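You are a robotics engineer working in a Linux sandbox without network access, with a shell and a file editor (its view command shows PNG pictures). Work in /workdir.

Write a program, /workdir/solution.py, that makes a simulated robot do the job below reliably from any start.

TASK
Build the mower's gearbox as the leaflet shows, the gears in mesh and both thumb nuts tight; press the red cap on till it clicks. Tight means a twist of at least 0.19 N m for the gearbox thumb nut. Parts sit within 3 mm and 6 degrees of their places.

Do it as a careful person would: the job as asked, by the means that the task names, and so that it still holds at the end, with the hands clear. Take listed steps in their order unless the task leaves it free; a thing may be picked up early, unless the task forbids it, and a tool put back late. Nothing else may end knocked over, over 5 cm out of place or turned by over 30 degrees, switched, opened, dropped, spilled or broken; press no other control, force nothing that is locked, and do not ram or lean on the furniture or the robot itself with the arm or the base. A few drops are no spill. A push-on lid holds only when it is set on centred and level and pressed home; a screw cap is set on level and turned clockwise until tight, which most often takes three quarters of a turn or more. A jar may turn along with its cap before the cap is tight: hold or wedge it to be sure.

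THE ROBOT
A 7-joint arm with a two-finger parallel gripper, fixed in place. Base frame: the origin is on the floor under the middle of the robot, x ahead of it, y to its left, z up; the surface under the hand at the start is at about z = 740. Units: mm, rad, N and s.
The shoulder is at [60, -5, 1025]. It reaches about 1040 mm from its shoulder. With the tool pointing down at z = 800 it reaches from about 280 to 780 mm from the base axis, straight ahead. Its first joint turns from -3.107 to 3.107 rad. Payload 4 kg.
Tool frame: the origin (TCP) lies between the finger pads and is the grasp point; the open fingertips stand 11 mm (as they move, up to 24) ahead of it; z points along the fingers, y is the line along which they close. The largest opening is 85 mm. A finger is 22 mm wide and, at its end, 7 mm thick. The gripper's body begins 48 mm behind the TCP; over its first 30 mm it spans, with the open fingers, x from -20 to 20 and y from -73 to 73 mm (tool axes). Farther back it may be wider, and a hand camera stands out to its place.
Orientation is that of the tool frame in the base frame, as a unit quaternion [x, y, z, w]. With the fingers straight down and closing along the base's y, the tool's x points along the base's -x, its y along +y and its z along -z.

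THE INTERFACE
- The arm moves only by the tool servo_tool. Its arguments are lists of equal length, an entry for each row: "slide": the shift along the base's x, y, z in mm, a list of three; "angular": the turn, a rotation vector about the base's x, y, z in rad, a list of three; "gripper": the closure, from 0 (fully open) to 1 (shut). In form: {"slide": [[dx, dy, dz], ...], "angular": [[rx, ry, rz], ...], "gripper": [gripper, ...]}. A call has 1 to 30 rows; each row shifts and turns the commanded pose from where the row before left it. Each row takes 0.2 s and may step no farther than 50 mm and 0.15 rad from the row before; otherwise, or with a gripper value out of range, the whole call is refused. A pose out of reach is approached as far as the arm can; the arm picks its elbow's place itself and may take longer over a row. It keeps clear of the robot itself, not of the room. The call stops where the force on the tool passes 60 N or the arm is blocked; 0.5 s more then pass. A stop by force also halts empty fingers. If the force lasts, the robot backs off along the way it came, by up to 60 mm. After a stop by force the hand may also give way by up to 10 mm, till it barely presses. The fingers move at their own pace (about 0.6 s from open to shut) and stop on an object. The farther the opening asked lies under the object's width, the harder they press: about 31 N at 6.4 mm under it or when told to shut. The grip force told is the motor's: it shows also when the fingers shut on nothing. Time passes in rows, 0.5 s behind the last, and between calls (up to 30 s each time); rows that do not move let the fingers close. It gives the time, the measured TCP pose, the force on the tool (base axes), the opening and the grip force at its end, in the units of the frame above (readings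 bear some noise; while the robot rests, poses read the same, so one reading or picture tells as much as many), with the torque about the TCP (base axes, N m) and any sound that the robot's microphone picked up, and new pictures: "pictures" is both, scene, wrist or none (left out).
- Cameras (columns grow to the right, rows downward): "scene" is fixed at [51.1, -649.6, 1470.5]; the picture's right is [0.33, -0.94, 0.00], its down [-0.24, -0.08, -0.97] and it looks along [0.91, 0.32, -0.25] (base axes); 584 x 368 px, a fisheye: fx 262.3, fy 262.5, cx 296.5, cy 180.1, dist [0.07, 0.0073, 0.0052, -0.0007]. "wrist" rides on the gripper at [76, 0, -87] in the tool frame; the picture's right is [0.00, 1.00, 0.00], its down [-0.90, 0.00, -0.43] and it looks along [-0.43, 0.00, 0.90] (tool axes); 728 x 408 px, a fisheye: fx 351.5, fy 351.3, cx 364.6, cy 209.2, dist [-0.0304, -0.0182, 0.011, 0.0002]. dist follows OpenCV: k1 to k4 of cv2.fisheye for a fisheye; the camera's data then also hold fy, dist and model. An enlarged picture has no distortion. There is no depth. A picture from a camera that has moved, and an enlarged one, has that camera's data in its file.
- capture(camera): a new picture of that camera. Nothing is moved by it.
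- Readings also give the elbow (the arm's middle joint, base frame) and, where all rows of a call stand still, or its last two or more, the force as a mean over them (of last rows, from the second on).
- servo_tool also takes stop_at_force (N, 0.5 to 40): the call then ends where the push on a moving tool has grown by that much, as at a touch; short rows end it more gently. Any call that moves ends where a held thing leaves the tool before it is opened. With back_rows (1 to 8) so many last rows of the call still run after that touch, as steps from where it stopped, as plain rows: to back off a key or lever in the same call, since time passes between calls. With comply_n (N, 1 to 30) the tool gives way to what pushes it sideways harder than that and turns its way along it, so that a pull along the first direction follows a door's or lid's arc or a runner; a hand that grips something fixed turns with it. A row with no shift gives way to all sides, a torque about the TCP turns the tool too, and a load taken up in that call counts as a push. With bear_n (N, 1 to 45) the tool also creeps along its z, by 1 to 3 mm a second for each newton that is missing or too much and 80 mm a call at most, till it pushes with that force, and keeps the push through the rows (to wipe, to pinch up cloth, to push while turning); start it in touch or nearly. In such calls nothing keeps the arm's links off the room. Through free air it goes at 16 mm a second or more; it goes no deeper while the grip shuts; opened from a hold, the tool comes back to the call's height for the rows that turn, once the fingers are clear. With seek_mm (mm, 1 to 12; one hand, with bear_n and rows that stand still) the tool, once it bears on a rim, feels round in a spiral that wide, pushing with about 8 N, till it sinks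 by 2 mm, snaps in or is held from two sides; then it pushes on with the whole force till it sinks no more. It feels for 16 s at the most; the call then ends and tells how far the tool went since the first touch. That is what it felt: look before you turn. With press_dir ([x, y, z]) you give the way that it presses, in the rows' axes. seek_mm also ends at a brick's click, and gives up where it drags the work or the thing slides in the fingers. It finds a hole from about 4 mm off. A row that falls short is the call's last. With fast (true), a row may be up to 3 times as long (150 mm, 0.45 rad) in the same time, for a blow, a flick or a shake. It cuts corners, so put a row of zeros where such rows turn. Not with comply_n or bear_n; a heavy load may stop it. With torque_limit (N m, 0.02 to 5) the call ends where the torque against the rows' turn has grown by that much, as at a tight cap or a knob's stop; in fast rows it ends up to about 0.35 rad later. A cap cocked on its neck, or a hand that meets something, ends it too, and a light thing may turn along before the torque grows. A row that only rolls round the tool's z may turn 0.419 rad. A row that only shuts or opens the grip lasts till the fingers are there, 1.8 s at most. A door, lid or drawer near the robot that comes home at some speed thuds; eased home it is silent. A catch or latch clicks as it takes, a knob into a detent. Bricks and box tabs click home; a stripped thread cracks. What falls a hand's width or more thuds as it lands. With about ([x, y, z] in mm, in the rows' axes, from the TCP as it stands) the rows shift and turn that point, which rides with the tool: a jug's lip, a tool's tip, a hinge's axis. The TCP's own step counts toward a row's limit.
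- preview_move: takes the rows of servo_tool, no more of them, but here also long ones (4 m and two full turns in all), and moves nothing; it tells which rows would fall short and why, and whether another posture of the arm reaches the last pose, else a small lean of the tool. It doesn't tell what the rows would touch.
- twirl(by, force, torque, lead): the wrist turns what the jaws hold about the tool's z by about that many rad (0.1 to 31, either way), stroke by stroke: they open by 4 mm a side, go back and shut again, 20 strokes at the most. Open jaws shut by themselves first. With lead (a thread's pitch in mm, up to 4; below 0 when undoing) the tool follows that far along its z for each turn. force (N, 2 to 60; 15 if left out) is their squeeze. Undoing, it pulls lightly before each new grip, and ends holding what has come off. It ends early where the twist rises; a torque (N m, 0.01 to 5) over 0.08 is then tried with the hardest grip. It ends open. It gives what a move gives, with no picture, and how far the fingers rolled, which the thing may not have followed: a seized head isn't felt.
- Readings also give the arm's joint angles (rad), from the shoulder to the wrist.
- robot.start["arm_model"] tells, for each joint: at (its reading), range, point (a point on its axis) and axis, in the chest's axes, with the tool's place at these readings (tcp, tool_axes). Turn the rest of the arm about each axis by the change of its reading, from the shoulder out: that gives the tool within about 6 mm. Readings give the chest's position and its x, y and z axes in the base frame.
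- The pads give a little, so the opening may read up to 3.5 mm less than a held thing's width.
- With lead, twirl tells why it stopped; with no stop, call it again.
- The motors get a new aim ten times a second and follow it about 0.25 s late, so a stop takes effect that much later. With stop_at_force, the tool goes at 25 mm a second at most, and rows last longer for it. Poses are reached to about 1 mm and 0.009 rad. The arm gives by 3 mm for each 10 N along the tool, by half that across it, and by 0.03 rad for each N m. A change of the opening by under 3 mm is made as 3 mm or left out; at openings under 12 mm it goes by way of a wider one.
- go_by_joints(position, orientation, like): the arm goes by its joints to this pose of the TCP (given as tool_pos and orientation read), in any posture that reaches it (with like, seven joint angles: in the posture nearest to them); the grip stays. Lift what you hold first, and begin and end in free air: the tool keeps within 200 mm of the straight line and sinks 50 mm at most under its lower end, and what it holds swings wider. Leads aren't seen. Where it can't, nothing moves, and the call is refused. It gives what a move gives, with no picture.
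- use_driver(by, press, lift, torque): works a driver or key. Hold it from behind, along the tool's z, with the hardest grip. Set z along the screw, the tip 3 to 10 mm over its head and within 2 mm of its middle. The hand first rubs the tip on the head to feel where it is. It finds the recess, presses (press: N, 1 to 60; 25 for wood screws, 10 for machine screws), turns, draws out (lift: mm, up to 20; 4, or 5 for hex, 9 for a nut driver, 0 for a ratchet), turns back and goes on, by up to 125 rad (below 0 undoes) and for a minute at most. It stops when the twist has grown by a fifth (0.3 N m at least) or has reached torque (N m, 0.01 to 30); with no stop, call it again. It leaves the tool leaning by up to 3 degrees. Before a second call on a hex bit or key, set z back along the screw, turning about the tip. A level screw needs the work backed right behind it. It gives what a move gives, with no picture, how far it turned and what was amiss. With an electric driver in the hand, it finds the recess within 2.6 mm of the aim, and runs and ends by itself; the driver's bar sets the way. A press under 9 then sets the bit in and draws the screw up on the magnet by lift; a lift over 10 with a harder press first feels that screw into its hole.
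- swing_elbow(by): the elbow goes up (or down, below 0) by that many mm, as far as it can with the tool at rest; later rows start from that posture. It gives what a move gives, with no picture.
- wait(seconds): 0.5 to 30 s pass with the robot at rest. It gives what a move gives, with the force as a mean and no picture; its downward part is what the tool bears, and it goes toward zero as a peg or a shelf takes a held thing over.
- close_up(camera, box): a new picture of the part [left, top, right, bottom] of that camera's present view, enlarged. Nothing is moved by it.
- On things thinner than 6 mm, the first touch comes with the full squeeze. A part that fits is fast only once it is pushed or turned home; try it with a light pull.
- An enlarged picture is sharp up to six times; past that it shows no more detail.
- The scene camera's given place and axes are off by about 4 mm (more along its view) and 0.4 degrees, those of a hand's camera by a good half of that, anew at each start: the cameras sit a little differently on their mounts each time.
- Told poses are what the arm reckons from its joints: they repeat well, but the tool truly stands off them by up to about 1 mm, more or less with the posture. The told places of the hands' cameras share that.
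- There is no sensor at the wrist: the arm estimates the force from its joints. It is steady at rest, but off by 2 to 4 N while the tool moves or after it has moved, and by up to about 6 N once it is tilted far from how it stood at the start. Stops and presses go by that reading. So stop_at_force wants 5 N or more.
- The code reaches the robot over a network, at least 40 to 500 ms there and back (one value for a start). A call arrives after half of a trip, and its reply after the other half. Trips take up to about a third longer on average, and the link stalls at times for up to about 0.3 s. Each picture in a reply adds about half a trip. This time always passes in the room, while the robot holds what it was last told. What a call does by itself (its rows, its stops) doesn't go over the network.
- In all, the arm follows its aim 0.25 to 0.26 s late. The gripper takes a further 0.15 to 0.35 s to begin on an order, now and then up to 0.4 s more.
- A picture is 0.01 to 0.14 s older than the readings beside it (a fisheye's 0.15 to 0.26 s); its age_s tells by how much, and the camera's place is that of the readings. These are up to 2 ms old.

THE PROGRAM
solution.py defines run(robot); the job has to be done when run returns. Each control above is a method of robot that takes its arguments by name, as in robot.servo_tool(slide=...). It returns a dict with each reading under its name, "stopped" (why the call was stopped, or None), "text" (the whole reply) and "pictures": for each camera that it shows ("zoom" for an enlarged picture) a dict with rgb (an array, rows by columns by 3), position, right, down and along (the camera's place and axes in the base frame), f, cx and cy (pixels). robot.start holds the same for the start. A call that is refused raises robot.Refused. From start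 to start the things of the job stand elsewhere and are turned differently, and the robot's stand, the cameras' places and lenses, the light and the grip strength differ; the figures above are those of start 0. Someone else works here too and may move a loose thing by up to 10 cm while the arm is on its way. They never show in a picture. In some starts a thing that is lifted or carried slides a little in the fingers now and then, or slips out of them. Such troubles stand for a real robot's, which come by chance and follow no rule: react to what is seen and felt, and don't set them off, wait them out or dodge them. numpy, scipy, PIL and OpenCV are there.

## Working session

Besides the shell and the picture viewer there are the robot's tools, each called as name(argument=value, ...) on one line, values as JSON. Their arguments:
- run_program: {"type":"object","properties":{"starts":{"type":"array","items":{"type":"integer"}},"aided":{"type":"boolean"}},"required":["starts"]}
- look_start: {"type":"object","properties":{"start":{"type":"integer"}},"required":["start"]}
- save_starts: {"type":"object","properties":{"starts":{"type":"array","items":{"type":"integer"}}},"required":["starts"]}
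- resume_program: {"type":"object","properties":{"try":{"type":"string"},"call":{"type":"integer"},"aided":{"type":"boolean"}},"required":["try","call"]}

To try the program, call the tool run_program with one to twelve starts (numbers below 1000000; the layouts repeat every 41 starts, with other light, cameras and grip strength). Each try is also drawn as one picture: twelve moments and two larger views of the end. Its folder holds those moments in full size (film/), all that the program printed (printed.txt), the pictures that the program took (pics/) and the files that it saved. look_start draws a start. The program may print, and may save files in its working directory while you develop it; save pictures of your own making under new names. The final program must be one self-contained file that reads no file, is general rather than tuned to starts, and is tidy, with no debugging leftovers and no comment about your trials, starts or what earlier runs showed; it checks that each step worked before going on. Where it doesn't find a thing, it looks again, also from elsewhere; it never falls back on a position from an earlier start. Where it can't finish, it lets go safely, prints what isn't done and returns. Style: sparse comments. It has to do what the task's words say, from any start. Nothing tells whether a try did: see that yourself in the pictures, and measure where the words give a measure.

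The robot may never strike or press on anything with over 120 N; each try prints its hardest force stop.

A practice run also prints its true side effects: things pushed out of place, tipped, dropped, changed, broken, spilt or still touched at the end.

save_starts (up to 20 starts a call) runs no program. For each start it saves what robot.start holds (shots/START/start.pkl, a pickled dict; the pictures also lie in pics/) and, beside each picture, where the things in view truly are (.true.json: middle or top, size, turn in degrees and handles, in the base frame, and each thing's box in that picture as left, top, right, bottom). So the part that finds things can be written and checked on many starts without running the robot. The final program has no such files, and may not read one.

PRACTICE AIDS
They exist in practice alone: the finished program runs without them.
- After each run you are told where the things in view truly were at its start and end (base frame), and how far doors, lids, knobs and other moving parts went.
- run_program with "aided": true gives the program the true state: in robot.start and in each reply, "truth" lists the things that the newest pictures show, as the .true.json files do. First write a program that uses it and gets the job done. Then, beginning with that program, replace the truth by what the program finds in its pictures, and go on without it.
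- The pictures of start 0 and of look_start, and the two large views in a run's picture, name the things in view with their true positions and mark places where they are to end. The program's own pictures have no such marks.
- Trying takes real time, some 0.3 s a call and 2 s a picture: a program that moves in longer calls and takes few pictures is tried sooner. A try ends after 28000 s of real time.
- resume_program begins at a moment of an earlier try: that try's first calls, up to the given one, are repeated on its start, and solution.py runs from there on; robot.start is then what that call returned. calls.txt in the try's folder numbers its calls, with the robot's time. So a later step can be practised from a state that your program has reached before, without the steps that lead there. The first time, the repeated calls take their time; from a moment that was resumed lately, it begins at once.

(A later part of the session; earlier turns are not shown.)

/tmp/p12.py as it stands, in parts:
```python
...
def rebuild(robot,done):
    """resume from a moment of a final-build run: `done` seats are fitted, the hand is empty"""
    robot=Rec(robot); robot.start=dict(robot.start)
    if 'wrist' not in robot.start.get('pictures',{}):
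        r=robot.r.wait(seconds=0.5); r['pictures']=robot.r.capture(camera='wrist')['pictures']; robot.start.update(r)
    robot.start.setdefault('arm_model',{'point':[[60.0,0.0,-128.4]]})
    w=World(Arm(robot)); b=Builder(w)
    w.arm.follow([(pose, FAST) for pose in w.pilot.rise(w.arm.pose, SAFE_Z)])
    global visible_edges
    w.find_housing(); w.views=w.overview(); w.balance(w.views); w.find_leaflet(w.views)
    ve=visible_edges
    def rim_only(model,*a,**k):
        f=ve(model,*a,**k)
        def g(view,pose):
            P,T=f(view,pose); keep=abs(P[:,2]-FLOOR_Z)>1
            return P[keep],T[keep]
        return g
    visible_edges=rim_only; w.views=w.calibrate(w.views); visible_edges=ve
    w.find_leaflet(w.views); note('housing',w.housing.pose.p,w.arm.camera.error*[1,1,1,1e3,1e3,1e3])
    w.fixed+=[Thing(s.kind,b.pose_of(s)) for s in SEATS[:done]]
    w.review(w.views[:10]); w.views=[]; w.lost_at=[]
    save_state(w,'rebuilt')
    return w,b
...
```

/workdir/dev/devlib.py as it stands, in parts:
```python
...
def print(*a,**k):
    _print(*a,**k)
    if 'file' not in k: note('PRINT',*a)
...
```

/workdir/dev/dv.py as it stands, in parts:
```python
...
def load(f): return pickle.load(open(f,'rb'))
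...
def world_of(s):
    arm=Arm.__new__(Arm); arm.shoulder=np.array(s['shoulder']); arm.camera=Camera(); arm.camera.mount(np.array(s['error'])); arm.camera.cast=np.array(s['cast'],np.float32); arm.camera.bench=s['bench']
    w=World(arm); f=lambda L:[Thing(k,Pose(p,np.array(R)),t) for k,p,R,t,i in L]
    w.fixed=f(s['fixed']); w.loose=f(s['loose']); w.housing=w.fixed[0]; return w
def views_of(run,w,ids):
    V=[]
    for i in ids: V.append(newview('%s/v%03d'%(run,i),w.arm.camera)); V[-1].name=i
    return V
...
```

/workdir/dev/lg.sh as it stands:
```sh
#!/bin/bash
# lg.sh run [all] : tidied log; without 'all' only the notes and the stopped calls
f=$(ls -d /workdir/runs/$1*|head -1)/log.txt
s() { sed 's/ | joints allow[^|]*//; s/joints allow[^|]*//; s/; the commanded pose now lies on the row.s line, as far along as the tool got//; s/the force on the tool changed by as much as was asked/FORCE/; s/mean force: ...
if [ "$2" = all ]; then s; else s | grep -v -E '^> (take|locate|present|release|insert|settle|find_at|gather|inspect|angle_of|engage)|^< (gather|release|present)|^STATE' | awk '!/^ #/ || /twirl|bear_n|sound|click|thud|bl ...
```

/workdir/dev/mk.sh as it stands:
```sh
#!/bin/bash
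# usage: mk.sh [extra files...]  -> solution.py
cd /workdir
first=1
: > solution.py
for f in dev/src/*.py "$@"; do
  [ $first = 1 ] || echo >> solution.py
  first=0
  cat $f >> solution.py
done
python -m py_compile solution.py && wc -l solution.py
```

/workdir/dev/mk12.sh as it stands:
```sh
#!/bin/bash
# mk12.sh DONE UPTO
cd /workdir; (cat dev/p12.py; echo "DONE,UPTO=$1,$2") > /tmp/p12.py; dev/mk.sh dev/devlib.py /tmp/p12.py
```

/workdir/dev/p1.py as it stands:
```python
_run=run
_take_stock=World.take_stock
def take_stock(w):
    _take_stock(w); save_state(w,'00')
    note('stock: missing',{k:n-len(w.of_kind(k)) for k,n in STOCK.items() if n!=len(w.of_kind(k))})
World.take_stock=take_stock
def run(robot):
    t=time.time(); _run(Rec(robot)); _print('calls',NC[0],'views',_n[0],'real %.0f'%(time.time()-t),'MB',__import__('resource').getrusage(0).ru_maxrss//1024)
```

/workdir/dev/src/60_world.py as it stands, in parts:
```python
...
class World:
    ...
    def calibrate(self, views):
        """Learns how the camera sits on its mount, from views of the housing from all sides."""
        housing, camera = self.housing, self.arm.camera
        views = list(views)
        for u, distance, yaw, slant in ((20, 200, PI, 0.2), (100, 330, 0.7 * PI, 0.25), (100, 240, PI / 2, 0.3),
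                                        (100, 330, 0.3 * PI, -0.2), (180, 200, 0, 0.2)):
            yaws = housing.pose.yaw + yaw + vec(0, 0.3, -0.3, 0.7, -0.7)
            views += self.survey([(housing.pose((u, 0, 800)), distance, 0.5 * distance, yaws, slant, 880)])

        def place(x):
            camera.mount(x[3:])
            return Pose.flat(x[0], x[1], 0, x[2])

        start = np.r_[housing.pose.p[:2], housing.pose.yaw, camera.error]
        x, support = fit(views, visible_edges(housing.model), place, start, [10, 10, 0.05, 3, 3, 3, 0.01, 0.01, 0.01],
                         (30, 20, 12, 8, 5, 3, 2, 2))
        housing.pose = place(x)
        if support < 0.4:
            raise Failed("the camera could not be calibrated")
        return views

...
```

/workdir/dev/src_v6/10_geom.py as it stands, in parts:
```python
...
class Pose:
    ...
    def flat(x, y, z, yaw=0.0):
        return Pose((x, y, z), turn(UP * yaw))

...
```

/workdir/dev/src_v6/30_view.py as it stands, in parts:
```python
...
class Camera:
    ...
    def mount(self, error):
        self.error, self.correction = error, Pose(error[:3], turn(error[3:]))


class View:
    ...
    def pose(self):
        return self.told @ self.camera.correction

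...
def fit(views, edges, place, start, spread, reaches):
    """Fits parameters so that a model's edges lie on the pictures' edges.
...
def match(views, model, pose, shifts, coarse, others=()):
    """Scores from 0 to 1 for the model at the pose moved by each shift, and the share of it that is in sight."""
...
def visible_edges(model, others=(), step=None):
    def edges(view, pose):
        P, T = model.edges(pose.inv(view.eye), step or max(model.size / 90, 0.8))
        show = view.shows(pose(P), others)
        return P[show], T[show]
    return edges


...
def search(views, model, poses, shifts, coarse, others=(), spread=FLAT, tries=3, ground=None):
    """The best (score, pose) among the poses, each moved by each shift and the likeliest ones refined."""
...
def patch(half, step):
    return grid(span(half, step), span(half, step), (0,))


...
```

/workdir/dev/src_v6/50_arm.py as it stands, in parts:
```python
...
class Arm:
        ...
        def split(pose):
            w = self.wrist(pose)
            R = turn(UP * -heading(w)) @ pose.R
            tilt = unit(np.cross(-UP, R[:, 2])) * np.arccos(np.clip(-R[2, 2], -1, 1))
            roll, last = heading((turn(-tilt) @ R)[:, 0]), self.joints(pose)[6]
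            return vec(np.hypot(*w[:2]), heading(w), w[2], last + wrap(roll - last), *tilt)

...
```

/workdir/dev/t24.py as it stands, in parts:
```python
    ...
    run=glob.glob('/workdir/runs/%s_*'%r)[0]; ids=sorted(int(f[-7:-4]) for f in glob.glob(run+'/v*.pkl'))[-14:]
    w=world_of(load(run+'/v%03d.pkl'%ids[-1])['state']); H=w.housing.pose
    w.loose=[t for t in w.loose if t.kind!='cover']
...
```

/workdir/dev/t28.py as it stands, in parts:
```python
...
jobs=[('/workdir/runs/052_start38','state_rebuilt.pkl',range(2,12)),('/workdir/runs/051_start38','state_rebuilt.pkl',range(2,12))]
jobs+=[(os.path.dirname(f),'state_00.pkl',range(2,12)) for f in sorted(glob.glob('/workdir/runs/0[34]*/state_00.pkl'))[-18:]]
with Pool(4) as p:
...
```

```bash
cd /workdir && sed -n '/^class Camera/,/^class View/p;/    def snap/,/^def match/p' dev/src/30_view.py; cd dev; cat > t30.py <<'E'
from dv import *
import os
def calib(w,V,start,reaches=(30, 20, 12, 8, 5, 3, 2, 2)):
    camera=w.arm.camera
    def place(x):
        camera.mount(x[3:]); return Pose.flat(x[0], x[1], 0, x[2])
    return fit(V, visible_edges(w.housing.model), place, start, [10, 10, 0.05, 3, 3, 3, 0.01, 0.01, 0.01],reaches)
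if __name__=='__main__':
  for run in ('051','052','053'):
    run='/workdir/runs/%s_start38'%run
    w=world_of(load(run+'/state_rebuilt.pkl')); s=load(run+'/v002.pkl')['state']; h=Pose(s['fixed'][0][1],np.array(s['fixed'][0][2]))
    V=views_of(run,w,range(2,17)); print(run,h.p,np.degrees(h.yaw))
    for dx in (0,-4,4):
        t0=time.time(); x,sup=calib(w,V,np.r_[h.p[0]+dx,h.p[1],h.yaw,np.zeros(6)]); print('  ',dx,x*[1,1,57.3,1,1,1,1e3,1e3,1e3],'%.3f %.1fs'%(sup,time.time()-t0))
E
python t30.py
```

```text
class Camera:
    """What is learnt of the hand camera: how it sits on its mount, its colour cast and how blue it sees the bench."""

    def __init__(self):
        self.mount(np.zeros(6))
        self.cast = np.zeros(2, np.float32)
        self.bench = 0.4

    def mount(self, error):
        self.error, self.correction = error, Pose(error[:3], turn(error[3:]))


class View:
    def snap(self, uv, normal, reach):
        """Distance along each normal to the edge next to it, and that edge's weight."""
        stride = max(1.0, reach / 8)
        steps = span(reach + 2 * stride, stride / 2)
        along = normal[:, ::-1] * (1, -1)
        line, tone = uv[:, None] + normal[:, None] * steps[:, None], self.tone
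        profile = sum(sample(tone, line + along[:, None] * side * stride) for side in (-2, -1, 0, 1, 2)) / 5
        profile = cv2.GaussianBlur(profile, (9, 1), 1.5)
        slope = np.linalg.norm(profile[:, 2:] - profile[:, :-2], axis=2)
        before, here, after = slope[:, :-2], slope[:, 1:-1], slope[:, 2:]
        strength = here / (here + 0.06)
        merit = strength * ((here >= before) & (here > after)) * np.exp(-0.5 * (steps[2:-2] / (0.7 * reach)) ** 2)
        best = np.arange(len(uv)), merit.argmax(1)
        fine = 0.5 * (before - after)[best] / np.minimum((before - 2 * here + after)[best], -1e-6)
        weight = strength[best] * (merit[best] > 0) * (here[best] > 0.015) * self.inside(uv, reach)
        return steps[2:-2][best[1]] + np.clip(fine, -1, 1) * stride / 2, weight


def fit(views, edges, place, start, spread, reaches):
    """Fits parameters so that a model's edges lie on the pictures' edges.

    place(x) gives the model's pose, edges(view, pose) its visible points and tangents;
    spread is the parameters' prior deviation, reaches the search widths in pixels."""
    start, spread = np.array(start, float), np.array(spread, float)
    x = start.copy()
    support = 0.0
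    for reach in reaches:
        pose, matches = place(x), []
        for view in views:
            P, T = edges(view, pose)
            if len(P):
                uv, normal = view.trace(pose(P), T @ pose.R.T)
                offset, weight = view.snap(uv, normal, reach)
                matches.append((view, P, normal, np.sum(uv * normal, 1) + offset, weight))
        if not matches:
            break
        weight = np.concatenate([m[4] for m in matches])

        def misfit(values):
            at = place(values)
            return np.concatenate([np.sum(v.project(at(P)) * n, 1) - aim for v, P, n, aim, _ in matches])

        error = misfit(x)
        J = np.stack([misfit(x + d) - error for d in np.diag(spread * 1e-3)], 1) * 1e3
        step, width = np.zeros(len(x)), max(0.3 * reach, 0.8)
        for _ in range(5):
            w = weight / (1 + ((error + J @ step) / width) ** 2) ** 2 / (3 * width) ** 2
            step = -np.linalg.solve(J.T @ (J * w[:, None]) + np.eye(len(x)), J.T @ (w * error) + (x - start) / spread)
        x += step * spread
        support = np.mean((np.abs(error + J @ step) < 1.5 * width) * np.minimum(2 * weight, 1))
    place(x)
    return x, support


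def match(views, model, pose, shifts, coarse, others=()):
/workdir/runs/051_start38 [473.38 -23.21  -0.  ] -90.18001677592909
   0 [474.01 -19.34 -90.77   1.02   0.69  -0.91   3.17  -9.62   7.42] 0.506 0.8s
   -4 [470.28 -19.09 -89.87  -2.82  -0.68  -1.11  -2.63  -4.17  -6.68] 0.733 0.8s
   4 [473.98 -21.   -90.46   0.78   0.89  -1.2    5.2   -6.86   2.6 ] 0.493 0.8s
/workdir/runs/052_start38 [473.55 -23.19  -0.  ] -90.16960035810965
   0 [471.55 -19.3  -90.1   -1.05  -0.96  -1.41  -1.89  -7.15  -2.88] 0.595 0.7s
   -4 [470.22 -19.29 -89.92  -3.06   0.29  -1.05  -0.32  -2.83  -5.05] 0.729 0.8s
   4 [473.75 -20.48 -90.48   0.84   2.93  -0.48   9.89  -7.41   1.15] 0.461 0.7s
/workdir/runs/053_start38 [473.43 -23.39  -0.  ] -90.18027549611466
   0 [474.01 -19.44 -90.73   1.13   0.53  -0.98   2.76  -9.49   6.75] 0.496 0.8s
   -4 [470.2  -19.2  -89.85  -3.02  -0.59  -1.17  -2.36  -3.36  -6.85] 0.757 0.7s
   4 [473.45 -20.49 -90.41   0.25   2.51  -0.39   8.62  -5.93   1.69] 0.483 0.7s
```

```bash
cd /workdir/dev; cat > t31.py <<'E'
from t30 import *
from multiprocessing import Pool
def one(run):
    try:
        w=world_of(load(run+'/state_00.pkl'))
        ids=[i for i in range(25) if os.path.exists(run+'/v%03d.pkl'%i)]
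        st=[load(run+'/v%03d.pkl'%i)['state'] for i in ids]
        i0=next(i for i,s in zip(ids,st) if s and s['fixed'])
        i1=next(i for i,s in zip(ids,st) if s and any(s['error']))
    except Exception as e: return run[-11:],repr(e)
    s=st[i0]; h=Pose(s['fixed'][0][1],np.array(s['fixed'][0][2]))
    V=views_of(run,w,range(i0,i1)); out=[]; ref=w.housing.pose.p
    for d in [(0,0)]+[(0,-4),(0,4),(4,0),(-4,0)]:
        x,sup=calib(w,V,np.r_[h(np.r_[d,0])[:2],h.yaw,np.zeros(6)]); out.append('%.2f/%.1f'%(sup,np.linalg.norm(x[:2]-ref[:2])))
    return run[-11:],len(V),'first off %.1f'%np.linalg.norm(h.p-ref),*out
runs=sorted(os.path.dirname(f) for f in glob.glob('/workdir/runs/0[234]*/state_00.pkl'))
seen={}; 
for r in runs: seen[r.split('start')[1]]=r
with Pool(2) as p:
    for r in p.map(one,sorted(seen.values())): print(*r)
E
python t31.py
```

```text
/020_start1 15 first off 1.7 0.86/0.0 0.86/0.0 0.86/0.0 0.86/0.0 0.86/0.0
/020_start2 15 first off 1.4 0.81/0.0 0.81/0.0 0.81/0.0 0.81/0.0 0.81/0.0
/020_start4 15 first off 0.4 0.88/0.0 0.88/0.0 0.88/0.0 0.88/0.0 0.88/0.0
/021_start0 15 first off 2.1 0.87/0.0 0.87/0.0 0.87/0.0 0.87/0.0 0.87/0.0
021_start10 15 first off 0.5 0.88/0.0 0.88/0.0 0.88/0.0 0.88/0.0 0.88/0.0
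021_start14 15 first off 2.7 0.85/0.0 0.85/0.0 0.85/0.0 0.85/0.0 0.85/0.0
/021_start5 15 first off 0.6 0.89/0.0 0.89/0.0 0.89/0.0 0.89/0.0 0.89/0.0
/022_start3 15 first off 1.6 0.87/0.0 0.87/0.0 0.87/0.0 0.87/0.0 0.87/0.0
030_start13 15 first off 0.7 0.86/0.0 0.86/0.0 0.86/0.0 0.86/0.0 0.86/0.0
030_start15 15 first off 5.2 0.88/0.0 0.88/0.0 0.88/0.0 0.88/0.0 0.88/0.0
030_start16 15 first off 1.5 0.87/0.0 0.87/0.0 0.87/0.0 0.87/0.0 0.87/0.0
030_start17 15 first off 1.6 0.85/0.0 0.85/0.0 0.85/0.0 0.85/0.0 0.85/0.0
030_start18 15 first off 1.6 0.87/0.0 0.87/0.0 0.87/0.0 0.87/0.0 0.87/0.0
/030_start9 15 first off 4.6 0.88/0.0 0.88/0.0 0.88/0.0 0.88/0.0 0.88/0.0
031_start19 15 first off 3.6 0.86/0.0 0.86/0.0 0.86/0.0 0.86/0.0 0.86/0.0
031_start20 15 first off 1.0 0.87/0.0 0.87/0.0 0.87/0.0 0.87/0.0 0.87/0.0
031_start21 15 first off 1.0 0.88/0.0 0.88/0.0 0.88/0.0 0.88/0.0 0.88/0.0
031_start23 15 first off 2.4 0.89/0.0 0.89/0.0 0.89/0.0 0.89/0.0 0.89/0.0
031_start24 15 first off 7.2 0.81/0.0 0.81/0.0 0.35/5.4 0.81/0.0 0.45/6.6
033_start25 15 first off 3.0 0.84/0.0 0.84/0.0 0.84/0.0 0.84/0.0 0.84/0.0
033_start26 15 first off 3.9 0.89/0.0 0.89/0.0 0.89/0.0 0.89/0.0 0.89/0.0
033_start27 15 first off 3.4 0.89/0.0 0.89/0.0 0.89/0.0 0.89/0.0 0.89/0.0
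033_start28 15 first off 3.0 0.78/0.0 0.78/0.0 0.78/0.0 0.78/0.0 0.78/0.0
033_start29 15 first off 1.2 0.80/0.0 0.80/0.0 0.80/0.0 0.80/0.0 0.80/0.0
034_start11 15 first off 0.5 0.77/0.0 0.77/0.0 0.77/0.0 0.77/0.0 0.77/0.0
034_start12 15 first off 2.4 0.86/0.0 0.86/0.0 0.86/0.0 0.86/0.0 0.86/0.0
034_start22 15 first off 1.9 0.87/0.0 0.87/0.0 0.87/0.0 0.87/0.0 0.87/0.0
/034_start6 15 first off 2.8 0.85/0.0 0.85/0.0 0.85/0.0 0.85/0.0 0.85/0.0
/034_start7 15 first off 1.3 0.87/0.0 0.87/0.0 0.88/0.0 0.88/0.0 0.88/0.0
/034_start8 15 first off 3.1 0.81/0.0 0.81/0.0 0.81/0.0 0.81/0.0 0.81/0.0
035_start41 15 first off 1.8 0.89/0.0 0.89/0.0 0.89/0.0 0.89/0.0 0.89/0.0
035_start42 15 first off 0.5 0.83/0.0 0.83/0.0 0.83/0.0 0.83/0.0 0.83/0.0
035_start43 15 first off 2.4 0.88/0.0 0.88/0.0 0.88/0.0 0.88/0.0 0.88/0.0
035_start44 15 first off 2.6 0.89/0.0 0.89/0.0 0.89/0.0 0.89/0.0 0.89/0.0
035_start46 15 first off 1.5 0.87/0.0 0.87/0.0 0.87/0.0 0.87/0.0 0.87/0.0
036_start45 15 first off 2.6 0.86/0.0 0.86/0.0 0.86/0.0 0.86/0.0 0.86/0.0
036_start47 15 first off 1.9 0.88/0.0 0.88/0.0 0.88/0.0 0.88/0.0 0.88/0.0
036_start48 15 first off 1.4 0.79/0.0 0.79/0.0 0.79/0.0 0.79/0.0 0.79/0.0
036_start49 15 first off 2.8 0.88/0.0 0.88/0.0 0.88/0.0 0.88/0.0 0.88/0.0
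036_start50 15 first off 2.1 0.86/0.0 0.86/0.0 0.86/0.0 0.86/0.0 0.86/0.0
036_start51 15 first off 5.1 0.86/0.0 0.86/0.0 0.57/1.3 0.86/0.0 0.86/0.0
038_start52 15 first off 2.1 0.86/0.0 0.86/0.0 0.86/0.0 0.86/0.0 0.86/0.0
038_start53 15 first off 2.8 0.87/0.0 0.86/0.0 0.87/0.0 0.86/0.0 0.87/0.0
038_start54 15 first off 1.7 0.85/0.0 0.85/0.0 0.85/0.0 0.85/0.0 0.85/0.0
038_start55 15 first off 2.7 0.87/0.0 0.87/0.0 0.87/0.0 0.87/0.0 0.87/0.0
038_start56 15 first off 6.4 0.85/0.0 0.85/0.0 0.55/3.0 0.85/0.0 0.85/0.1
038_start57 15 first off 2.3 0.85/0.0 0.85/0.0 0.85/0.0 0.85/0.0 0.85/0.0
039_start58 15 first off 2.7 0.85/0.0 0.85/0.0 0.85/0.0 0.85/0.0 0.85/0.0
039_start59 15 first off 4.2 0.87/0.0 0.87/0.0 0.39/4.6 0.87/0.0 0.87/0.0
039_start60 15 first off 3.2 0.82/0.0 0.82/0.0 0.82/0.0 0.82/0.0 0.82/0.0
039_start61 15 first off 3.3 0.71/0.0 0.71/0.0 0.71/0.0 0.71/0.0 0.71/0.0
039_start62 15 first off 3.3 0.88/0.0 0.88/0.0 0.88/0.0 0.88/0.0 0.88/0.0
039_start64 15 first off 4.9 0.86/0.0 0.86/0.0 0.86/0.0 0.86/0.0 0.86/0.0
41_start103 15 first off 1.8 0.88/0.0 0.88/0.0 0.88/0.0 0.88/0.0 0.88/0.0
041_start63 15 first off 1.0 0.89/0.0 0.89/0.0 0.89/0.0 0.89/0.0 0.89/0.0
```

```bash
cd /workdir && python - <<'E'
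p='dev/src/60_world.py'; s=open(p).read()
def rep(a,b):
    global s
    assert s.count(a)==1,(a,s.count(a))
    s=s.replace(a,b)
rep('''        start = np.r_[housing.pose.p[:2], housing.pose.yaw, camera.error]
        x, support = fit(views, visible_edges(housing.model), place, start, [10, 10, 0.05, 3, 3, 3, 0.01, 0.01, 0.01],
                         (30, 20, 12, 8, 5, 3, 2, 2))
''','''        starts = [np.r_[housing.pose(shift)[:2], housing.pose.yaw, camera.error] for shift in patch(5, 5)]
        x, support = max((fit(views, visible_edges(housing.model), place, start, [10, 10, 0.05, 3, 3, 3, 0.01, 0.01, 0.01],
                              (30, 20, 12, 8, 5, 3, 2, 2)) for start in starts), key=lambda result: result[1])
''')
open(p,'w').write(s)
p='dev/p12.py'; s=open(p).read()
rep("visible_edges=rim_only; w.views=w.calibrate(w.views); visible_edges=ve","w.views=w.calibrate(w.views)")
open(p,'w').write(s)
E
dev/mk12.sh 11 12
```

```text
2625 solution.py
```

resume_program(try="050_start38", call=410, aided=true)

```text
start 38: the program ran to its end; ended at 1179 s after 195 calls; force stops 0; side effects: none; picture: runs/054_start38/film.png
truly, at the start (base frame, mm): bronze bushing middle [514.0, 190.0, 751.0], turned -140.0 degrees; plain shaft middle [425.0, -361.0, 788.0], turned -85.0 degrees; dowel pin middle [584.0, -211.0, 754.0], turned 65.0 degrees; bronze bushing middle [587.0, -137.0, 751.0], turned 71.0 degrees; plain shaft middle [429.0, -403.0, 788.0], turned -85.0 degrees; dowel pin middle [594.0, -180.0, 754.0], turned -25.0 degrees; short spacer middle [379.0, 84.0, 744.0], turned -50.0 degrees; double gear middle [550.0, 325.0, 752.0], turned -6.0 degrees; long spacer middle [337.0, 396.0, 751.0], turned -28.0 degrees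; long spacer middle [582.0, 147.0, 751.0], turned -103.0 degrees; double gear middle [409.0, 260.0, 752.0], turned 163.0 degrees; short spacer middle [573.0, 202.0, 744.0], turned 53.0 degrees; input shaft middle [549.0, -477.0, 794.0], turned 36.0 degrees; output shaft middle [367.0, -641.0, 780.0], turned 4.0 degrees; bronze gear middle [280.0, -401.0, 749.0], turned -115.0 degrees; gearbox cover middle [315.0, -146.0, 752.0], turned -89.0 degrees
truly, at the end (base frame, mm): bronze bushing middle [470.0, -200.0, 767.0], turned 175.0 degrees; plain shaft middle [470.0, -80.0, 794.0], turned 141.0 degrees; plain shaft middle [470.0, -141.0, 794.0], turned -169.0 degrees; dowel pin middle [531.0, -215.0, 829.0], turned -115.0 degrees; double gear middle [471.0, -141.0, 804.0], turned 130.0 degrees; long spacer middle [337.0, 396.0, 751.0], turned -28.0 degrees; double gear middle [470.0, -80.0, 791.0], turned 56.0 degrees; short spacer middle [573.0, 202.0, 744.0], turned 53.0 degrees; input shaft middle [469.0, -19.0, 810.0], turned -129.0 degrees; output shaft middle [470.0, -200.0, 796.0], turned -11.0 degrees; bronze gear middle [280.0, -401.0, 749.0], turned -115.0 degrees; gearbox cover middle [315.0, -146.0, 752.0], turned -89.0 degrees; belt pulley middle [588.0, -298.0, 749.0], turned 53.0 degrees; gearbox thumb nut middle [558.0, -44.0, 752.0], turned 160.0 degrees; gearbox thumb nut middle [472.0, 105.0, 752.0], turned 90.0 degrees; red shaft cap middle [505.0, -320.0, 747.0], turned -147.0 degrees
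```

```bash
cd /workdir && dev/lg.sh 054 | cut -c1-170 | grep -v "^< locate\|^ phase\|^ @\|^> exam" | head -40
```

```text
> overview
< overview [v002 v003 v004 v005 v006 v007] 22s
housing [470.18 -19.15 0. ] [-3.12 -0.24 -1.07 -1.33 -3.26 -6.74]
['<cover [ 125.8 -154.8 752. ] tilt 0 trust 0.75>', '<rack [428.4 -58.5 752. ] tilt 0 trust 0.88>', '<bronze gear [ 380.4 -189.9 749.5] tilt 0 trust 0.82>', '<pulley [277
===== 11 double gear t 902.3
< angle_of 0.46 <double gear [ 60. 0. 791.] tilt 0 trust 1.00> true [ 60.9 -0.3 791. ] tilt 0 z [779.0, 803.0] yaw 145 8s
> fetch double gear <P [120. 0. 792.]> 0.27
< inspect [v018] <thumb nut [-124.9 2.6 751.7] tilt 79 trust 0.59> no truth 3s
< inspect [v019] <thumb nut [ 24.4 88.3 751.8] tilt 80 trust 0.50> no truth 2s
< examine None <thumb nut [-124.9 2.7 751.8] tilt 79 trust 0.68> no truth 10s
< examine None <thumb nut [ 24.2 88.4 751.8] tilt 80 trust 0.61> no truth 16s
> overview
< overview [v024 v025 v026 v027 v028 v029] 24s
< examine None <double gear [ -3.5 215. 783. ] tilt 56 trust 0.45> true [ -2.6 214.8 783. ] tilt 55 z [728.0, 837.0] yaw -12 13s
< inspect [v036] <double gear [ -4. 214.8 783. ] tilt 56 trust 0.46> true [ -2.6 214.8 783. ] tilt 55 z [728.0, 837.0] yaw -12 4s
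> put_aside <double gear [ -4. 214.8 783.7] tilt 56 trust 0.46> Site
< take None <double gear [ -3.2 215.4 783.3] tilt 56 trust 0.46> true [ -2.6 214.8 783. ] tilt 55 z [728.0, 837.0] yaw -12 7s
 sight [3.1 0.9 3.5] [-0. -0.8 0. ] score 0.44 <double gear [-259.1 -20.2 777.5] tilt 1 trust 0.46> true [-259.2 -23.5 777. ] tilt 2 z [763.0, 790.0] yaw -13
< put_aside True <double gear [-260. -20. 752.] tilt 0 trust 0.46> true [-259.2 -23.5 777. ] tilt 2 z [763.0, 790.0] yaw -13 14s
< inspect [v040] <double gear [-261.4 -22. 752. ] tilt 0 trust 0.68> true [-260.2 -22.5 752. ] tilt 0 z [740.0, 764.0] yaw -13 2s
< take None <double gear [-261.3 -21.8 751.9] tilt 0 trust 0.68> true [-260.2 -22.5 752. ] tilt 0 z [740.0, 764.0] yaw -13 7s
< fetch 0.00 108s
 sight [-1.2 -0.9 0.9] [0. 0. 0.] score 0.71 <double gear [119.3 0.6 860.4] tilt 0 trust 0.68> true [119.9 0.5 861. ] tilt 0 z [849.0, 874.0] yaw 225
< engage <P [120.7 0.1 805.3]> 2s
< insert True 11s
< find_at <double gear [120.6 0.4 802.5] tilt 0 trust 0.74> 2s
< settle True 2s
```

```bash
cd /workdir && dev/mk.sh dev/devlib.py dev/p1.py; df -h /workdir | tail -1
```

```text
2595 solution.py
/dev/vda        252G   23G   59G  28% /
```

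run_program(starts=[65,66,67,68,69,70], aided=true)

```text
start 65: the program ran to its end; ended at 1675 s after 694 calls; force stops 0; side effects: none; picture: runs/055_start65/film.png
truly, at the start (base frame, mm): bronze bushing middle [420.0, 303.0, 751.0], turned 139.0 degrees; plain shaft middle [413.0, -369.0, 788.0], turned -82.0 degrees; dowel pin middle [214.0, -501.0, 754.0], turned 158.0 degrees; bronze bushing middle [622.0, 45.0, 751.0], turned -2.0 degrees; plain shaft middle [419.0, -412.0, 788.0], turned -82.0 degrees; dowel pin middle [306.0, -525.0, 754.0], turned -80.0 degrees; short spacer middle [582.0, -112.0, 744.0], turned -121.0 degrees; double gear middle [598.0, 239.0, 752.0], turned 60.0 degrees; long spacer middle [558.0, -10.0, 751.0], turned -57.0 degrees; long spacer middle [303.0, 45.0, 751.0], turned -163.0 degrees; double gear middle [396.0, 168.0, 752.0], turned -22.0 degrees; short spacer middle [357.0, 280.0, 744.0], turned -130.0 degrees; input shaft middle [507.0, -486.0, 794.0], turned 85.0 degrees; output shaft middle [273.0, -488.0, 780.0], turned -48.0 degrees; bronze gear middle [256.0, -406.0, 749.0], turned -3.0 degrees; gearbox cover middle [300.0, -170.0, 752.0], turned -90.0 degrees
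truly, at the end (base frame, mm): plain shaft middle [470.0, -130.0, 794.0], turned 146.0 degrees; dowel pin middle [531.0, -265.0, 829.0], turned 67.0 degrees; plain shaft middle [470.0, -191.0, 794.0], turned -170.0 degrees; dowel pin middle [409.0, -110.0, 829.0], turned 25.0 degrees; output shaft middle [470.0, -251.0, 796.0], turned -123.0 degrees; gearbox cover middle [470.0, -171.0, 838.0], turned -90.0 degrees; belt pulley middle [470.0, -70.0, 845.0], turned 54.0 degrees; gearbox thumb nut middle [470.0, -23.0, 847.0], turned 63.0 degrees; gearbox thumb nut middle [470.0, -317.0, 847.0], turned -108.0 degrees; red shaft cap middle [470.0, -70.0, 862.0], turned 163.0 degrees; gearbox leaflet middle [755.0, -211.0, 873.0], turned -84.0 degrees
The gearbox is built.
calls 694 views 137 real 924 MB 287

start 66: the program ran to its end; ended at 1955 s after 788 calls; force stops 0; side effects: none; picture: runs/055_start66/film.png
truly, at the start (base frame, mm): bronze bushing middle [406.0, -547.0, 751.0], turned 61.0 degrees; plain shaft middle [168.0, -599.0, 788.0], turned -135.0 degrees; bronze bushing middle [656.0, -363.0, 751.0], turned 63.0 degrees; plain shaft middle [137.0, -629.0, 788.0], turned -135.0 degrees; short spacer middle [524.0, -360.0, 744.0], turned 5.0 degrees; double gear middle [685.0, -111.0, 752.0], turned -132.0 degrees; long spacer middle [492.0, -221.0, 751.0], turned -177.0 degrees; long spacer middle [539.0, -125.0, 751.0], turned -91.0 degrees; double gear middle [433.0, -54.0, 752.0], turned -149.0 degrees; short spacer middle [479.0, -467.0, 744.0], turned 147.0 degrees; input shaft middle [34.0, -493.0, 794.0], turned -66.0 degrees; output shaft middle [92.0, -460.0, 780.0], turned 8.0 degrees; bronze gear middle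 [-94.0, -652.0, 749.0], turned -161.0 degrees; gearbox cover middle [263.0, -275.0, 752.0], turned -136.0 degrees; belt pulley middle [168.0, -805.0, 749.0], turned 109.0 degrees; gearbox thumb nut middle [615.0, -221.0, 752.0], turned -50.0 degrees
truly, at the end (base frame, mm): plain shaft middle [382.0, -424.0, 794.0], turned 90.0 degrees; dowel pin middle [330.0, -563.0, 829.0], turned -166.0 degrees; plain shaft middle [339.0, -467.0, 794.0], turned 91.0 degrees; dowel pin middle [353.0, -367.0, 829.0], turned 103.0 degrees; output shaft middle [297.0, -510.0, 796.0], turned -112.0 degrees; gearbox cover middle [354.0, -452.0, 838.0], turned -135.0 degrees; belt pulley middle [424.0, -382.0, 845.0], turned 40.0 degrees; gearbox thumb nut middle [250.0, -556.0, 847.0], turned -156.0 degrees; gearbox thumb nut middle [458.0, -349.0, 847.0], turned 16.0 degrees; red shaft cap middle [424.0, -382.0, 862.0], turned -167.0 degrees; gearbox leaflet middle [578.0, -640.0, 873.0], turned -135.0 degrees
The gearbox is built.
calls 788 views 152 real 1098 MB 298

start 67: the program ran to its end; ended at 1960 s after 850 calls; force stops 0; side effects: none; picture: runs/055_start67/film.png
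truly, at the start (base frame, mm): bronze bushing middle [785.0, 299.0, 751.0], turned -38.0 degrees; plain shaft middle [668.0, -351.0, 788.0], turned -107.0 degrees; bronze bushing middle [546.0, 231.0, 751.0], turned 139.0 degrees; plain shaft middle [656.0, -392.0, 788.0], turned -107.0 degrees; dowel pin middle [457.0, -302.0, 754.0], turned -151.0 degrees; short spacer middle [672.0, 142.0, 744.0], turned -160.0 degrees; double gear middle [642.0, 407.0, 752.0], turned 102.0 degrees; long spacer middle [717.0, -224.0, 751.0], turned -117.0 degrees; long spacer middle [629.0, 175.0, 751.0], turned -90.0 degrees; double gear middle [448.0, 338.0, 752.0], turned 153.0 degrees; input shaft middle [485.0, -571.0, 794.0], turned -118.0 degrees; output shaft middle [569.0, -283.0, 780.0], turned 14.0 degrees; bronze gear middle [451.0, -383.0, 749.0], turned -112.0 degrees; gearbox cover middle [474.0, -20.0, 752.0], turned -94.0 degrees; belt pulley middle [810.0, -342.0, 749.0], turned -148.0 degrees; gearbox thumb nut middle [741.0, 145.0, 752.0], turned -171.0 degrees
truly, at the end (base frame, mm): plain shaft middle [620.0, -30.0, 794.0], turned -136.0 degrees; dowel pin middle [559.0, -10.0, 829.0], turned -132.0 degrees; plain shaft middle [620.0, -90.0, 794.0], turned -168.0 degrees; dowel pin middle [681.0, -165.0, 829.0], turned 119.0 degrees; output shaft middle [620.0, -150.0, 796.0], turned -58.0 degrees; gearbox cover middle [620.0, -70.0, 838.0], turned -90.0 degrees; belt pulley middle [620.0, 29.0, 845.0], turned 151.0 degrees; gearbox thumb nut middle [620.0, -217.0, 847.0], turned 168.0 degrees; gearbox thumb nut middle [620.0, 77.0, 847.0], turned 57.0 degrees; red shaft cap middle [620.0, 29.0, 862.0], turned 126.0 degrees; gearbox leaflet middle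 [898.0, -51.0, 873.0], turned -89.0 degrees
Trouble: the double gear slipped out of the fingers.
Trouble: the short spacer slipped out of the fingers.
The gearbox is built.
calls 850 views 169 real 1056 MB 326

start 68: the program ran to its end; ended at 2307 s after 996 calls; force stops 0; side effects: none; picture: runs/055_start68/film.png
truly, at the start (base frame, mm): bronze bushing middle [72.0, 698.0, 751.0], turned 40.0 degrees; plain shaft middle [657.0, 255.0, 788.0], turned -22.0 degrees; dowel pin middle [678.0, 343.0, 754.0], turned -46.0 degrees; bronze bushing middle [92.0, 481.0, 751.0], turned -151.0 degrees; plain shaft middle [697.0, 238.0, 788.0], turned -22.0 degrees; dowel pin middle [615.0, 439.0, 754.0], turned -45.0 degrees; short spacer middle [82.0, 559.0, 744.0], turned -46.0 degrees; double gear middle [296.0, 765.0, 752.0], turned -132.0 degrees; long spacer middle [366.0, 714.0, 751.0], turned 104.0 degrees; long spacer middle [134.0, 509.0, 751.0], turned -52.0 degrees; double gear middle [225.0, 575.0, 752.0], turned 113.0 degrees; short spacer middle [511.0, 524.0, 744.0], turned 142.0 degrees; input shaft middle [646.0, 95.0, 755.0], turned -33.0 degrees; output shaft middle [479.0, 112.0, 780.0], turned -37.0 degrees; bronze gear middle [564.0, 31.0, 749.0], turned 142.0 degrees; gearbox cover middle [375.0, 275.0, 752.0], turned -45.0 degrees
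truly, at the end (base frame, mm): plain shaft middle [460.0, 417.0, 794.0], turned -67.0 degrees; dowel pin middle [599.0, 365.0, 829.0], turned -122.0 degrees; plain shaft middle [502.0, 375.0, 794.0], turned -144.0 degrees; dowel pin middle [402.0, 388.0, 829.0], turned -104.0 degrees; output shaft middle [545.0, 333.0, 796.0], turned -66.0 degrees; gearbox cover middle [488.0, 389.0, 838.0], turned -45.0 degrees; belt pulley middle [417.0, 459.0, 845.0], turned 23.0 degrees; gearbox thumb nut middle [384.0, 493.0, 847.0], turned 99.0 degrees; gearbox thumb nut middle [592.0, 285.0, 847.0], turned 120.0 degrees; red shaft cap middle [417.0, 460.0, 862.0], turned -45.0 degrees; gearbox leaflet middle [665.0, 580.0, 873.0], turned -49.0 degrees
Trouble: the input shaft did not go into its place.
Trouble: the input shaft did not go into its place.
Trouble: the input shaft did not go into its place.
The gearbox is built.
calls 996 views 195 real 1194 MB 293

start 69: the program ran to its end; ended at 2267 s after 928 calls; force stops 0; side effects: none; picture: runs/055_start69/film.png
truly, at the start (base frame, mm): bronze bushing middle [312.0, 502.0, 751.0], turned -37.0 degrees; plain shaft middle [652.0, 148.0, 788.0], turned -45.0 degrees; dowel pin middle [610.0, -77.0, 754.0], turned 50.0 degrees; bronze bushing middle [412.0, 678.0, 751.0], turned -131.0 degrees; plain shaft middle [682.0, 118.0, 788.0], turned -45.0 degrees; dowel pin middle [730.0, -117.0, 754.0], turned -148.0 degrees; short spacer middle [289.0, 694.0, 744.0], turned 94.0 degrees; double gear middle [144.0, 669.0, 752.0], turned 36.0 degrees; long spacer middle [572.0, 509.0, 751.0], turned 156.0 degrees; long spacer middle [571.0, 450.0, 751.0], turned 51.0 degrees; double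 gear middle [82.0, 483.0, 752.0], turned -151.0 degrees; short spacer middle [403.0, 584.0, 744.0], turned -32.0 degrees; input shaft middle [785.0, 127.0, 794.0], turned -70.0 degrees; output shaft middle [682.0, -69.0, 780.0], turned -145.0 degrees; bronze gear middle [568.0, 11.0, 749.0], turned 44.0 degrees; gearbox cover middle [423.0, 213.0, 752.0], turned -51.0 degrees
truly, at the end (base frame, mm): plain shaft middle [495.0, 382.0, 794.0], turned -89.0 degrees; dowel pin middle [437.0, 353.0, 829.0], turned 6.0 degrees; plain shaft middle [537.0, 340.0, 794.0], turned -88.0 degrees; dowel pin middle [633.0, 330.0, 829.0], turned 167.0 degrees; output shaft middle [580.0, 297.0, 796.0], turned -177.0 degrees; gearbox cover middle [523.0, 354.0, 838.0], turned -45.0 degrees; belt pulley middle [453.0, 425.0, 845.0], turned -70.0 degrees; gearbox thumb nut middle [627.0, 250.0, 847.0], turned 114.0 degrees; gearbox thumb nut middle [419.0, 458.0, 847.0], turned 102.0 degrees; red shaft cap middle [453.0, 425.0, 862.0], turned 81.0 degrees; gearbox leaflet middle [691.0, 581.0, 873.0], turned -46.0 degrees
Trouble: the short spacer is no longer where it was.
The gearbox is built.
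calls 928 views 193 real 1199 MB 379

start 70: the program ran to its end; ended at 2226 s after 910 calls; force stops 0; side effects: none; picture: runs/055_start70/film.png
truly, at the start (base frame, mm): bronze bushing middle [439.0, 218.0, 751.0], turned 90.0 degrees; plain shaft middle [470.0, -346.0, 788.0], turned -85.0 degrees; bronze bushing middle [596.0, 144.0, 751.0], turned -122.0 degrees; plain shaft middle [474.0, -389.0, 788.0], turned -85.0 degrees; short spacer middle [475.0, 155.0, 744.0], turned -16.0 degrees; double gear middle [343.0, 236.0, 752.0], turned -68.0 degrees; long spacer middle [622.0, 253.0, 751.0], turned 178.0 degrees; long spacer middle [508.0, 224.0, 751.0], turned -39.0 degrees; double gear middle [418.0, 402.0, 752.0], turned 12.0 degrees; short spacer middle [246.0, 242.0, 744.0], turned 49.0 degrees; input shaft middle [329.0, -494.0, 755.0], turned -82.0 degrees; output shaft middle [638.0, -291.0, 780.0], turned 138.0 degrees; bronze gear middle [296.0, -400.0, 749.0], turned -170.0 degrees; gearbox cover middle [302.0, -77.0, 752.0], turned -85.0 degrees; belt pulley middle [646.0, -392.0, 749.0], turned 36.0 degrees; gearbox thumb nut middle [538.0, 170.0, 752.0], turned 41.0 degrees
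truly, at the end (base frame, mm): plain shaft middle [470.0, -30.0, 794.0], turned 151.0 degrees; dowel pin middle [531.0, -165.0, 829.0], turned 1.0 degrees; plain shaft middle [470.0, -90.0, 794.0], turned 53.0 degrees; dowel pin middle [409.0, -10.0, 829.0], turned -125.0 degrees; output shaft middle [470.0, -150.0, 796.0], turned 63.0 degrees; gearbox cover middle [470.0, -70.0, 838.0], turned -90.0 degrees; belt pulley middle [470.0, 30.0, 845.0], turned -27.0 degrees; gearbox thumb nut middle [470.0, 77.0, 847.0], turned -67.0 degrees; gearbox thumb nut middle [470.0, -217.0, 847.0], turned 56.0 degrees; red shaft cap middle [470.0, 30.0, 862.0], turned -89.0 degrees; gearbox leaflet middle [741.0, -9.0, 873.0], turned -90.0 degrees
Trouble: the plain shaft slipped out of the fingers.
Trouble: the plain shaft slipped out of the fingers.
Trouble: the thumb nut slipped out of the fingers.
The gearbox is built.
calls 910 views 185 real 1162 MB 340
```

```bash
cd /workdir && dev/lg.sh 055_start68 | awk '/===== 7/{p=1} /===== 8/{p=0} p' | cut -c1-175 | grep -v "^< locate\|^> \|^< find_at\|^< settle" | head -42
```

```text
===== 7 input shaft t 539.4
< inspect [v065] <input shaft [419. -95.6 755.3] tilt 103 trust 0.56> true [418.8 -95.1 755. ] tilt 103 z [715.0, 795.0] yaw 12 3s
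< take None <input shaft [418.3 -96.4 755.1] tilt 100 trust 0.56> true [418.8 -95.1 755. ] tilt 103 z [715.0, 795.0] yaw 12 8s
< fetch 0.00 11s
 sight [1.6 0. 1.8] [ 0. -0. -0.] score 0.11 <input shaft [ -0.5 0.3 883.7] tilt 0 trust 0.56> true [-16.2 1.1 889. ] tilt 39 z [829.0, 949.0] yaw -62
 @ lower to 748.0: height 745.4 off [ 3. -0.8] rot [-0.6 -0.3 -0.6]
< insert False 10s
 sight [ 6.4 -0.4 7.3] [-0. -0. 0.] score 0.19 <input shaft [ -0.1 1.3 875.8] tilt 0 trust 0.56> true [-12. 1.1 909. ] tilt 84 z [874.0, 943.0] yaw -85
 @ lower to 748.0: height 750.0 off [ 1.7 -2.1] rot [-0.1 0.2 0.1]
< insert False 5s
 sight [-0.1 0.5 -0.1] [ 0. -0.2 -0. ] score 0.10 <input shaft [ -0.7 -0.6 886. ] tilt 0 trust 0.56> true [-12.7 0.4 923. ] tilt 101 z [883.0, 962.0] yaw -101
 @ lower to 748.0: height 750.1 off [0. 0.9] rot [ 0.6 0.3 -0.4]
< insert False 5s
PRINT Trouble: the input shaft did not go into its place.
 sight [-2.7 -0.5 -3. ] [ 0. 0. -0.] score 0.07 <input shaft [-399.4 -59.8 827.7] tilt 0 trust 0.56> true [-410. -62.5 863. ] tilt 109 z [818.0, 908.0] yaw -89
 #336 t633 3 rows [0. 0. 0.] [0. 0. 0.] g0.75 -> [-384.5 -55.8 826.3] F [0.5, 0.0, 0.5] w 21.3 0.1 | heard: thud
< put_back None 6s
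< inspect [v075] <input shaft [-400. -60. 794.] tilt 0 trust 0.00> true [-363.3 -49.7 755. ] tilt 103 z [715.0, 796.0] yaw -84 10s
< inspect [v076] <input shaft [-362.4 -49.6 755.6] tilt 103 trust 0.42> true [-363.3 -49.7 755. ] tilt 103 z [715.0, 796.0] yaw -84 3s
< examine None <input shaft [-362.4 -49.8 755.5] tilt 103 trust 0.48> true [-363.3 -49.7 755. ] tilt 103 z [715.0, 796.0] yaw -84 9s
< inspect [v079] <input shaft [-362.5 -49.5 755.4] tilt 103 trust 0.48> true [-363.3 -49.7 755. ] tilt 103 z [715.0, 796.0] yaw -84 4s
< take None <input shaft [-361.1 -49.6 755.3] tilt 102 trust 0.48> true [-363.3 -49.7 755. ] tilt 103 z [715.0, 796.0] yaw -84 7s
< fetch 0.00 33s
 sight [ 0.8 -0.1 1.1] [ 0. -0.1 -0. ] score 0.16 <input shaft [ 0.3 -0.3 884.8] tilt 0 trust 0.48> true [ -9.9 0.4 888. ] tilt 38 z [828.0, 948.0] yaw 118
 @ lower to 748.0: height 809.0 off [ 9.8 -7. ] rot [ 0.3 -0. -0.3]
 sight [1.4 0.4 1.5] [ 0. -0.1 -0. ] score 0.25 <input shaft [ 12.1 1. 861.1] tilt 0 trust 0.48> true [ 0. 1.8 870. ] tilt 55 z [815.0, 924.0] yaw 111
< insert False 9s
 sight [ 2. -0.4 2.1] [ 0. 0.1 -0. ] score 0.09 <input shaft [ -0.4 -0.1 884.5] tilt 0 trust 0.48> true [ -8.4 0.4 895. ] tilt 38 z [835.0, 955.0] yaw 118
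 @ lower to 748.0: height 797.1 off [ 7.5 -4.2] rot [ 0.7 -0.2 -0.4]
 #398 t754 8 rows [0. 0. 0.] [0. 0. 0.] g1.00 {'bear_n': 8, 'press_dir': [0, 0, -1], 'seek_mm': 3} -> [ 39.7 2.5 841.6] F [-1.6, 0.2, 1.0] w 11.6 21.0 | the tool went since th
< insert False 8s
 sight [ 4.3 -0.3 4.7] [ 0. 0.1 -0. ] score 0.20 <input shaft [ -0.6 -0. 879.3] tilt 0 trust 0.48> true [-11.3 0.4 902. ] tilt 79 z [864.0, 940.0] yaw 97
 @ lower to 748.0: height 749.3 off [ 0.6 -0.5] rot [ 0.2 0.4 -0.2]
< insert False 5s
PRINT Trouble: the input shaft did not go into its place.
 sight [-1.6 0.1 -1. ] [-0. -0.1 0. ] score 0.16 <input shaft [-400.3 -61. 825. ] tilt 0 trust 0.48> true [-408.6 -62.5 852. ] tilt 122 z [799.0, 905.0] yaw 85
< put_back None 7s
< inspect [v090] <input shaft [-400. -60. 794.] tilt 0 trust 0.00> true [-404.3 -59.7 755. ] tilt 103 z [715.0, 796.0] yaw 94 6s
< examine None <input shaft [-403.9 -59.7 755.7] tilt 102 trust 0.53> true [-404.3 -59.7 755. ] tilt 103 z [715.0, 796.0] yaw 94 9s
< inspect [v093] <input shaft [-403.9 -59.7 755.6] tilt 103 trust 0.45> true [-404.3 -59.7 755. ] tilt 103 z [715.0, 796.0] yaw 94 4s
< take None <input shaft [-403.4 -60.5 755.3] tilt 101 trust 0.45> true [-404.3 -59.7 755. ] tilt 103 z [715.0, 796.0] yaw 94 7s
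< fetch 0.00 26s
```

```bash
cd /workdir && python - <<'E'
import glob,re,collections,numpy as np
S=collections.defaultdict(list); bad=[]
for f in sorted(glob.glob('runs/0[345]*/log.txt')):
    v=None
    for l in open(f):
        m=re.search(r'look (v\d+)',l)
        if m: v=m[1]
        m=re.match(r'  sight .*score ([\d.]+) <([a-z ]+) \[.*?\] tilt (\d+).*> true .* tilt (\d+)',l)
        if m:
            t,tt=int(m[3]),int(m[4])
            d=min(abs(t-tt),abs(180-t-tt)) if m[2] in('dowel pin','plain shaft','short spacer','long spacer') else abs(t-tt)
            if d>6: bad.append((f[5:16],v,m[2],t,tt,float(m[1])))
            else: S[m[2]].append(float(m[1]))
for k,s in S.items(): print(k,len(s),np.percentile(s,[0,5,50]).round(2))
for b in bad: print(*b)
E
```

```text
bushing 120 [0.52 0.66 0.7 ]
dowel pin 163 [0.22 0.37 0.5 ]
plain shaft 115 [0.35 0.74 0.97]
output shaft 55 [0.36 0.43 0.57]
input shaft 66 [0.34 0.44 0.64]
short spacer 115 [0.2  0.3  0.47]
long spacer 107 [0.57 0.58 0.66]
double gear 157 [0.44 0.52 0.67]
bronze gear 52 [0.54 0.56 0.61]
cover 57 [0.32 0.52 0.61]
pulley 27 [0.66 0.67 0.69]
thumb nut 35 [0.43 0.45 0.59]
032_start22 v050 dowel pin 14 1 0.48
032_start22 v051 dowel pin 0 14 0.4
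032_start22 v052 dowel pin 0 14 0.49
033_start26 v147 thumb nut 0 79 0.53
033_start26 v151 thumb nut 0 79 0.44
033_start29 v159 thumb nut 78 71 0.46
055_start66 v122 thumb nut 1 79 0.59
055_start67 v131 thumb nut 0 80 0.53
055_start68 v068 input shaft 0 39 0.11
055_start68 v069 input shaft 0 84 0.19
055_start68 v070 input shaft 0 101 0.1
055_start68 v071 input shaft 0 109 0.07
055_start68 v082 input shaft 0 38 0.16
055_start68 v083 input shaft 0 55 0.25
055_start68 v084 input shaft 0 38 0.09
055_start68 v085 input shaft 0 79 0.2
055_start68 v086 input shaft 0 122 0.16
055_start68 v096 input shaft 0 30 0.12
055_start68 v097 input shaft 1 34 0.16
055_start68 v098 input shaft 0 37 0.19
055_start68 v099 input shaft 0 80 0.06
055_start68 v100 input shaft 0 121 0.12
```

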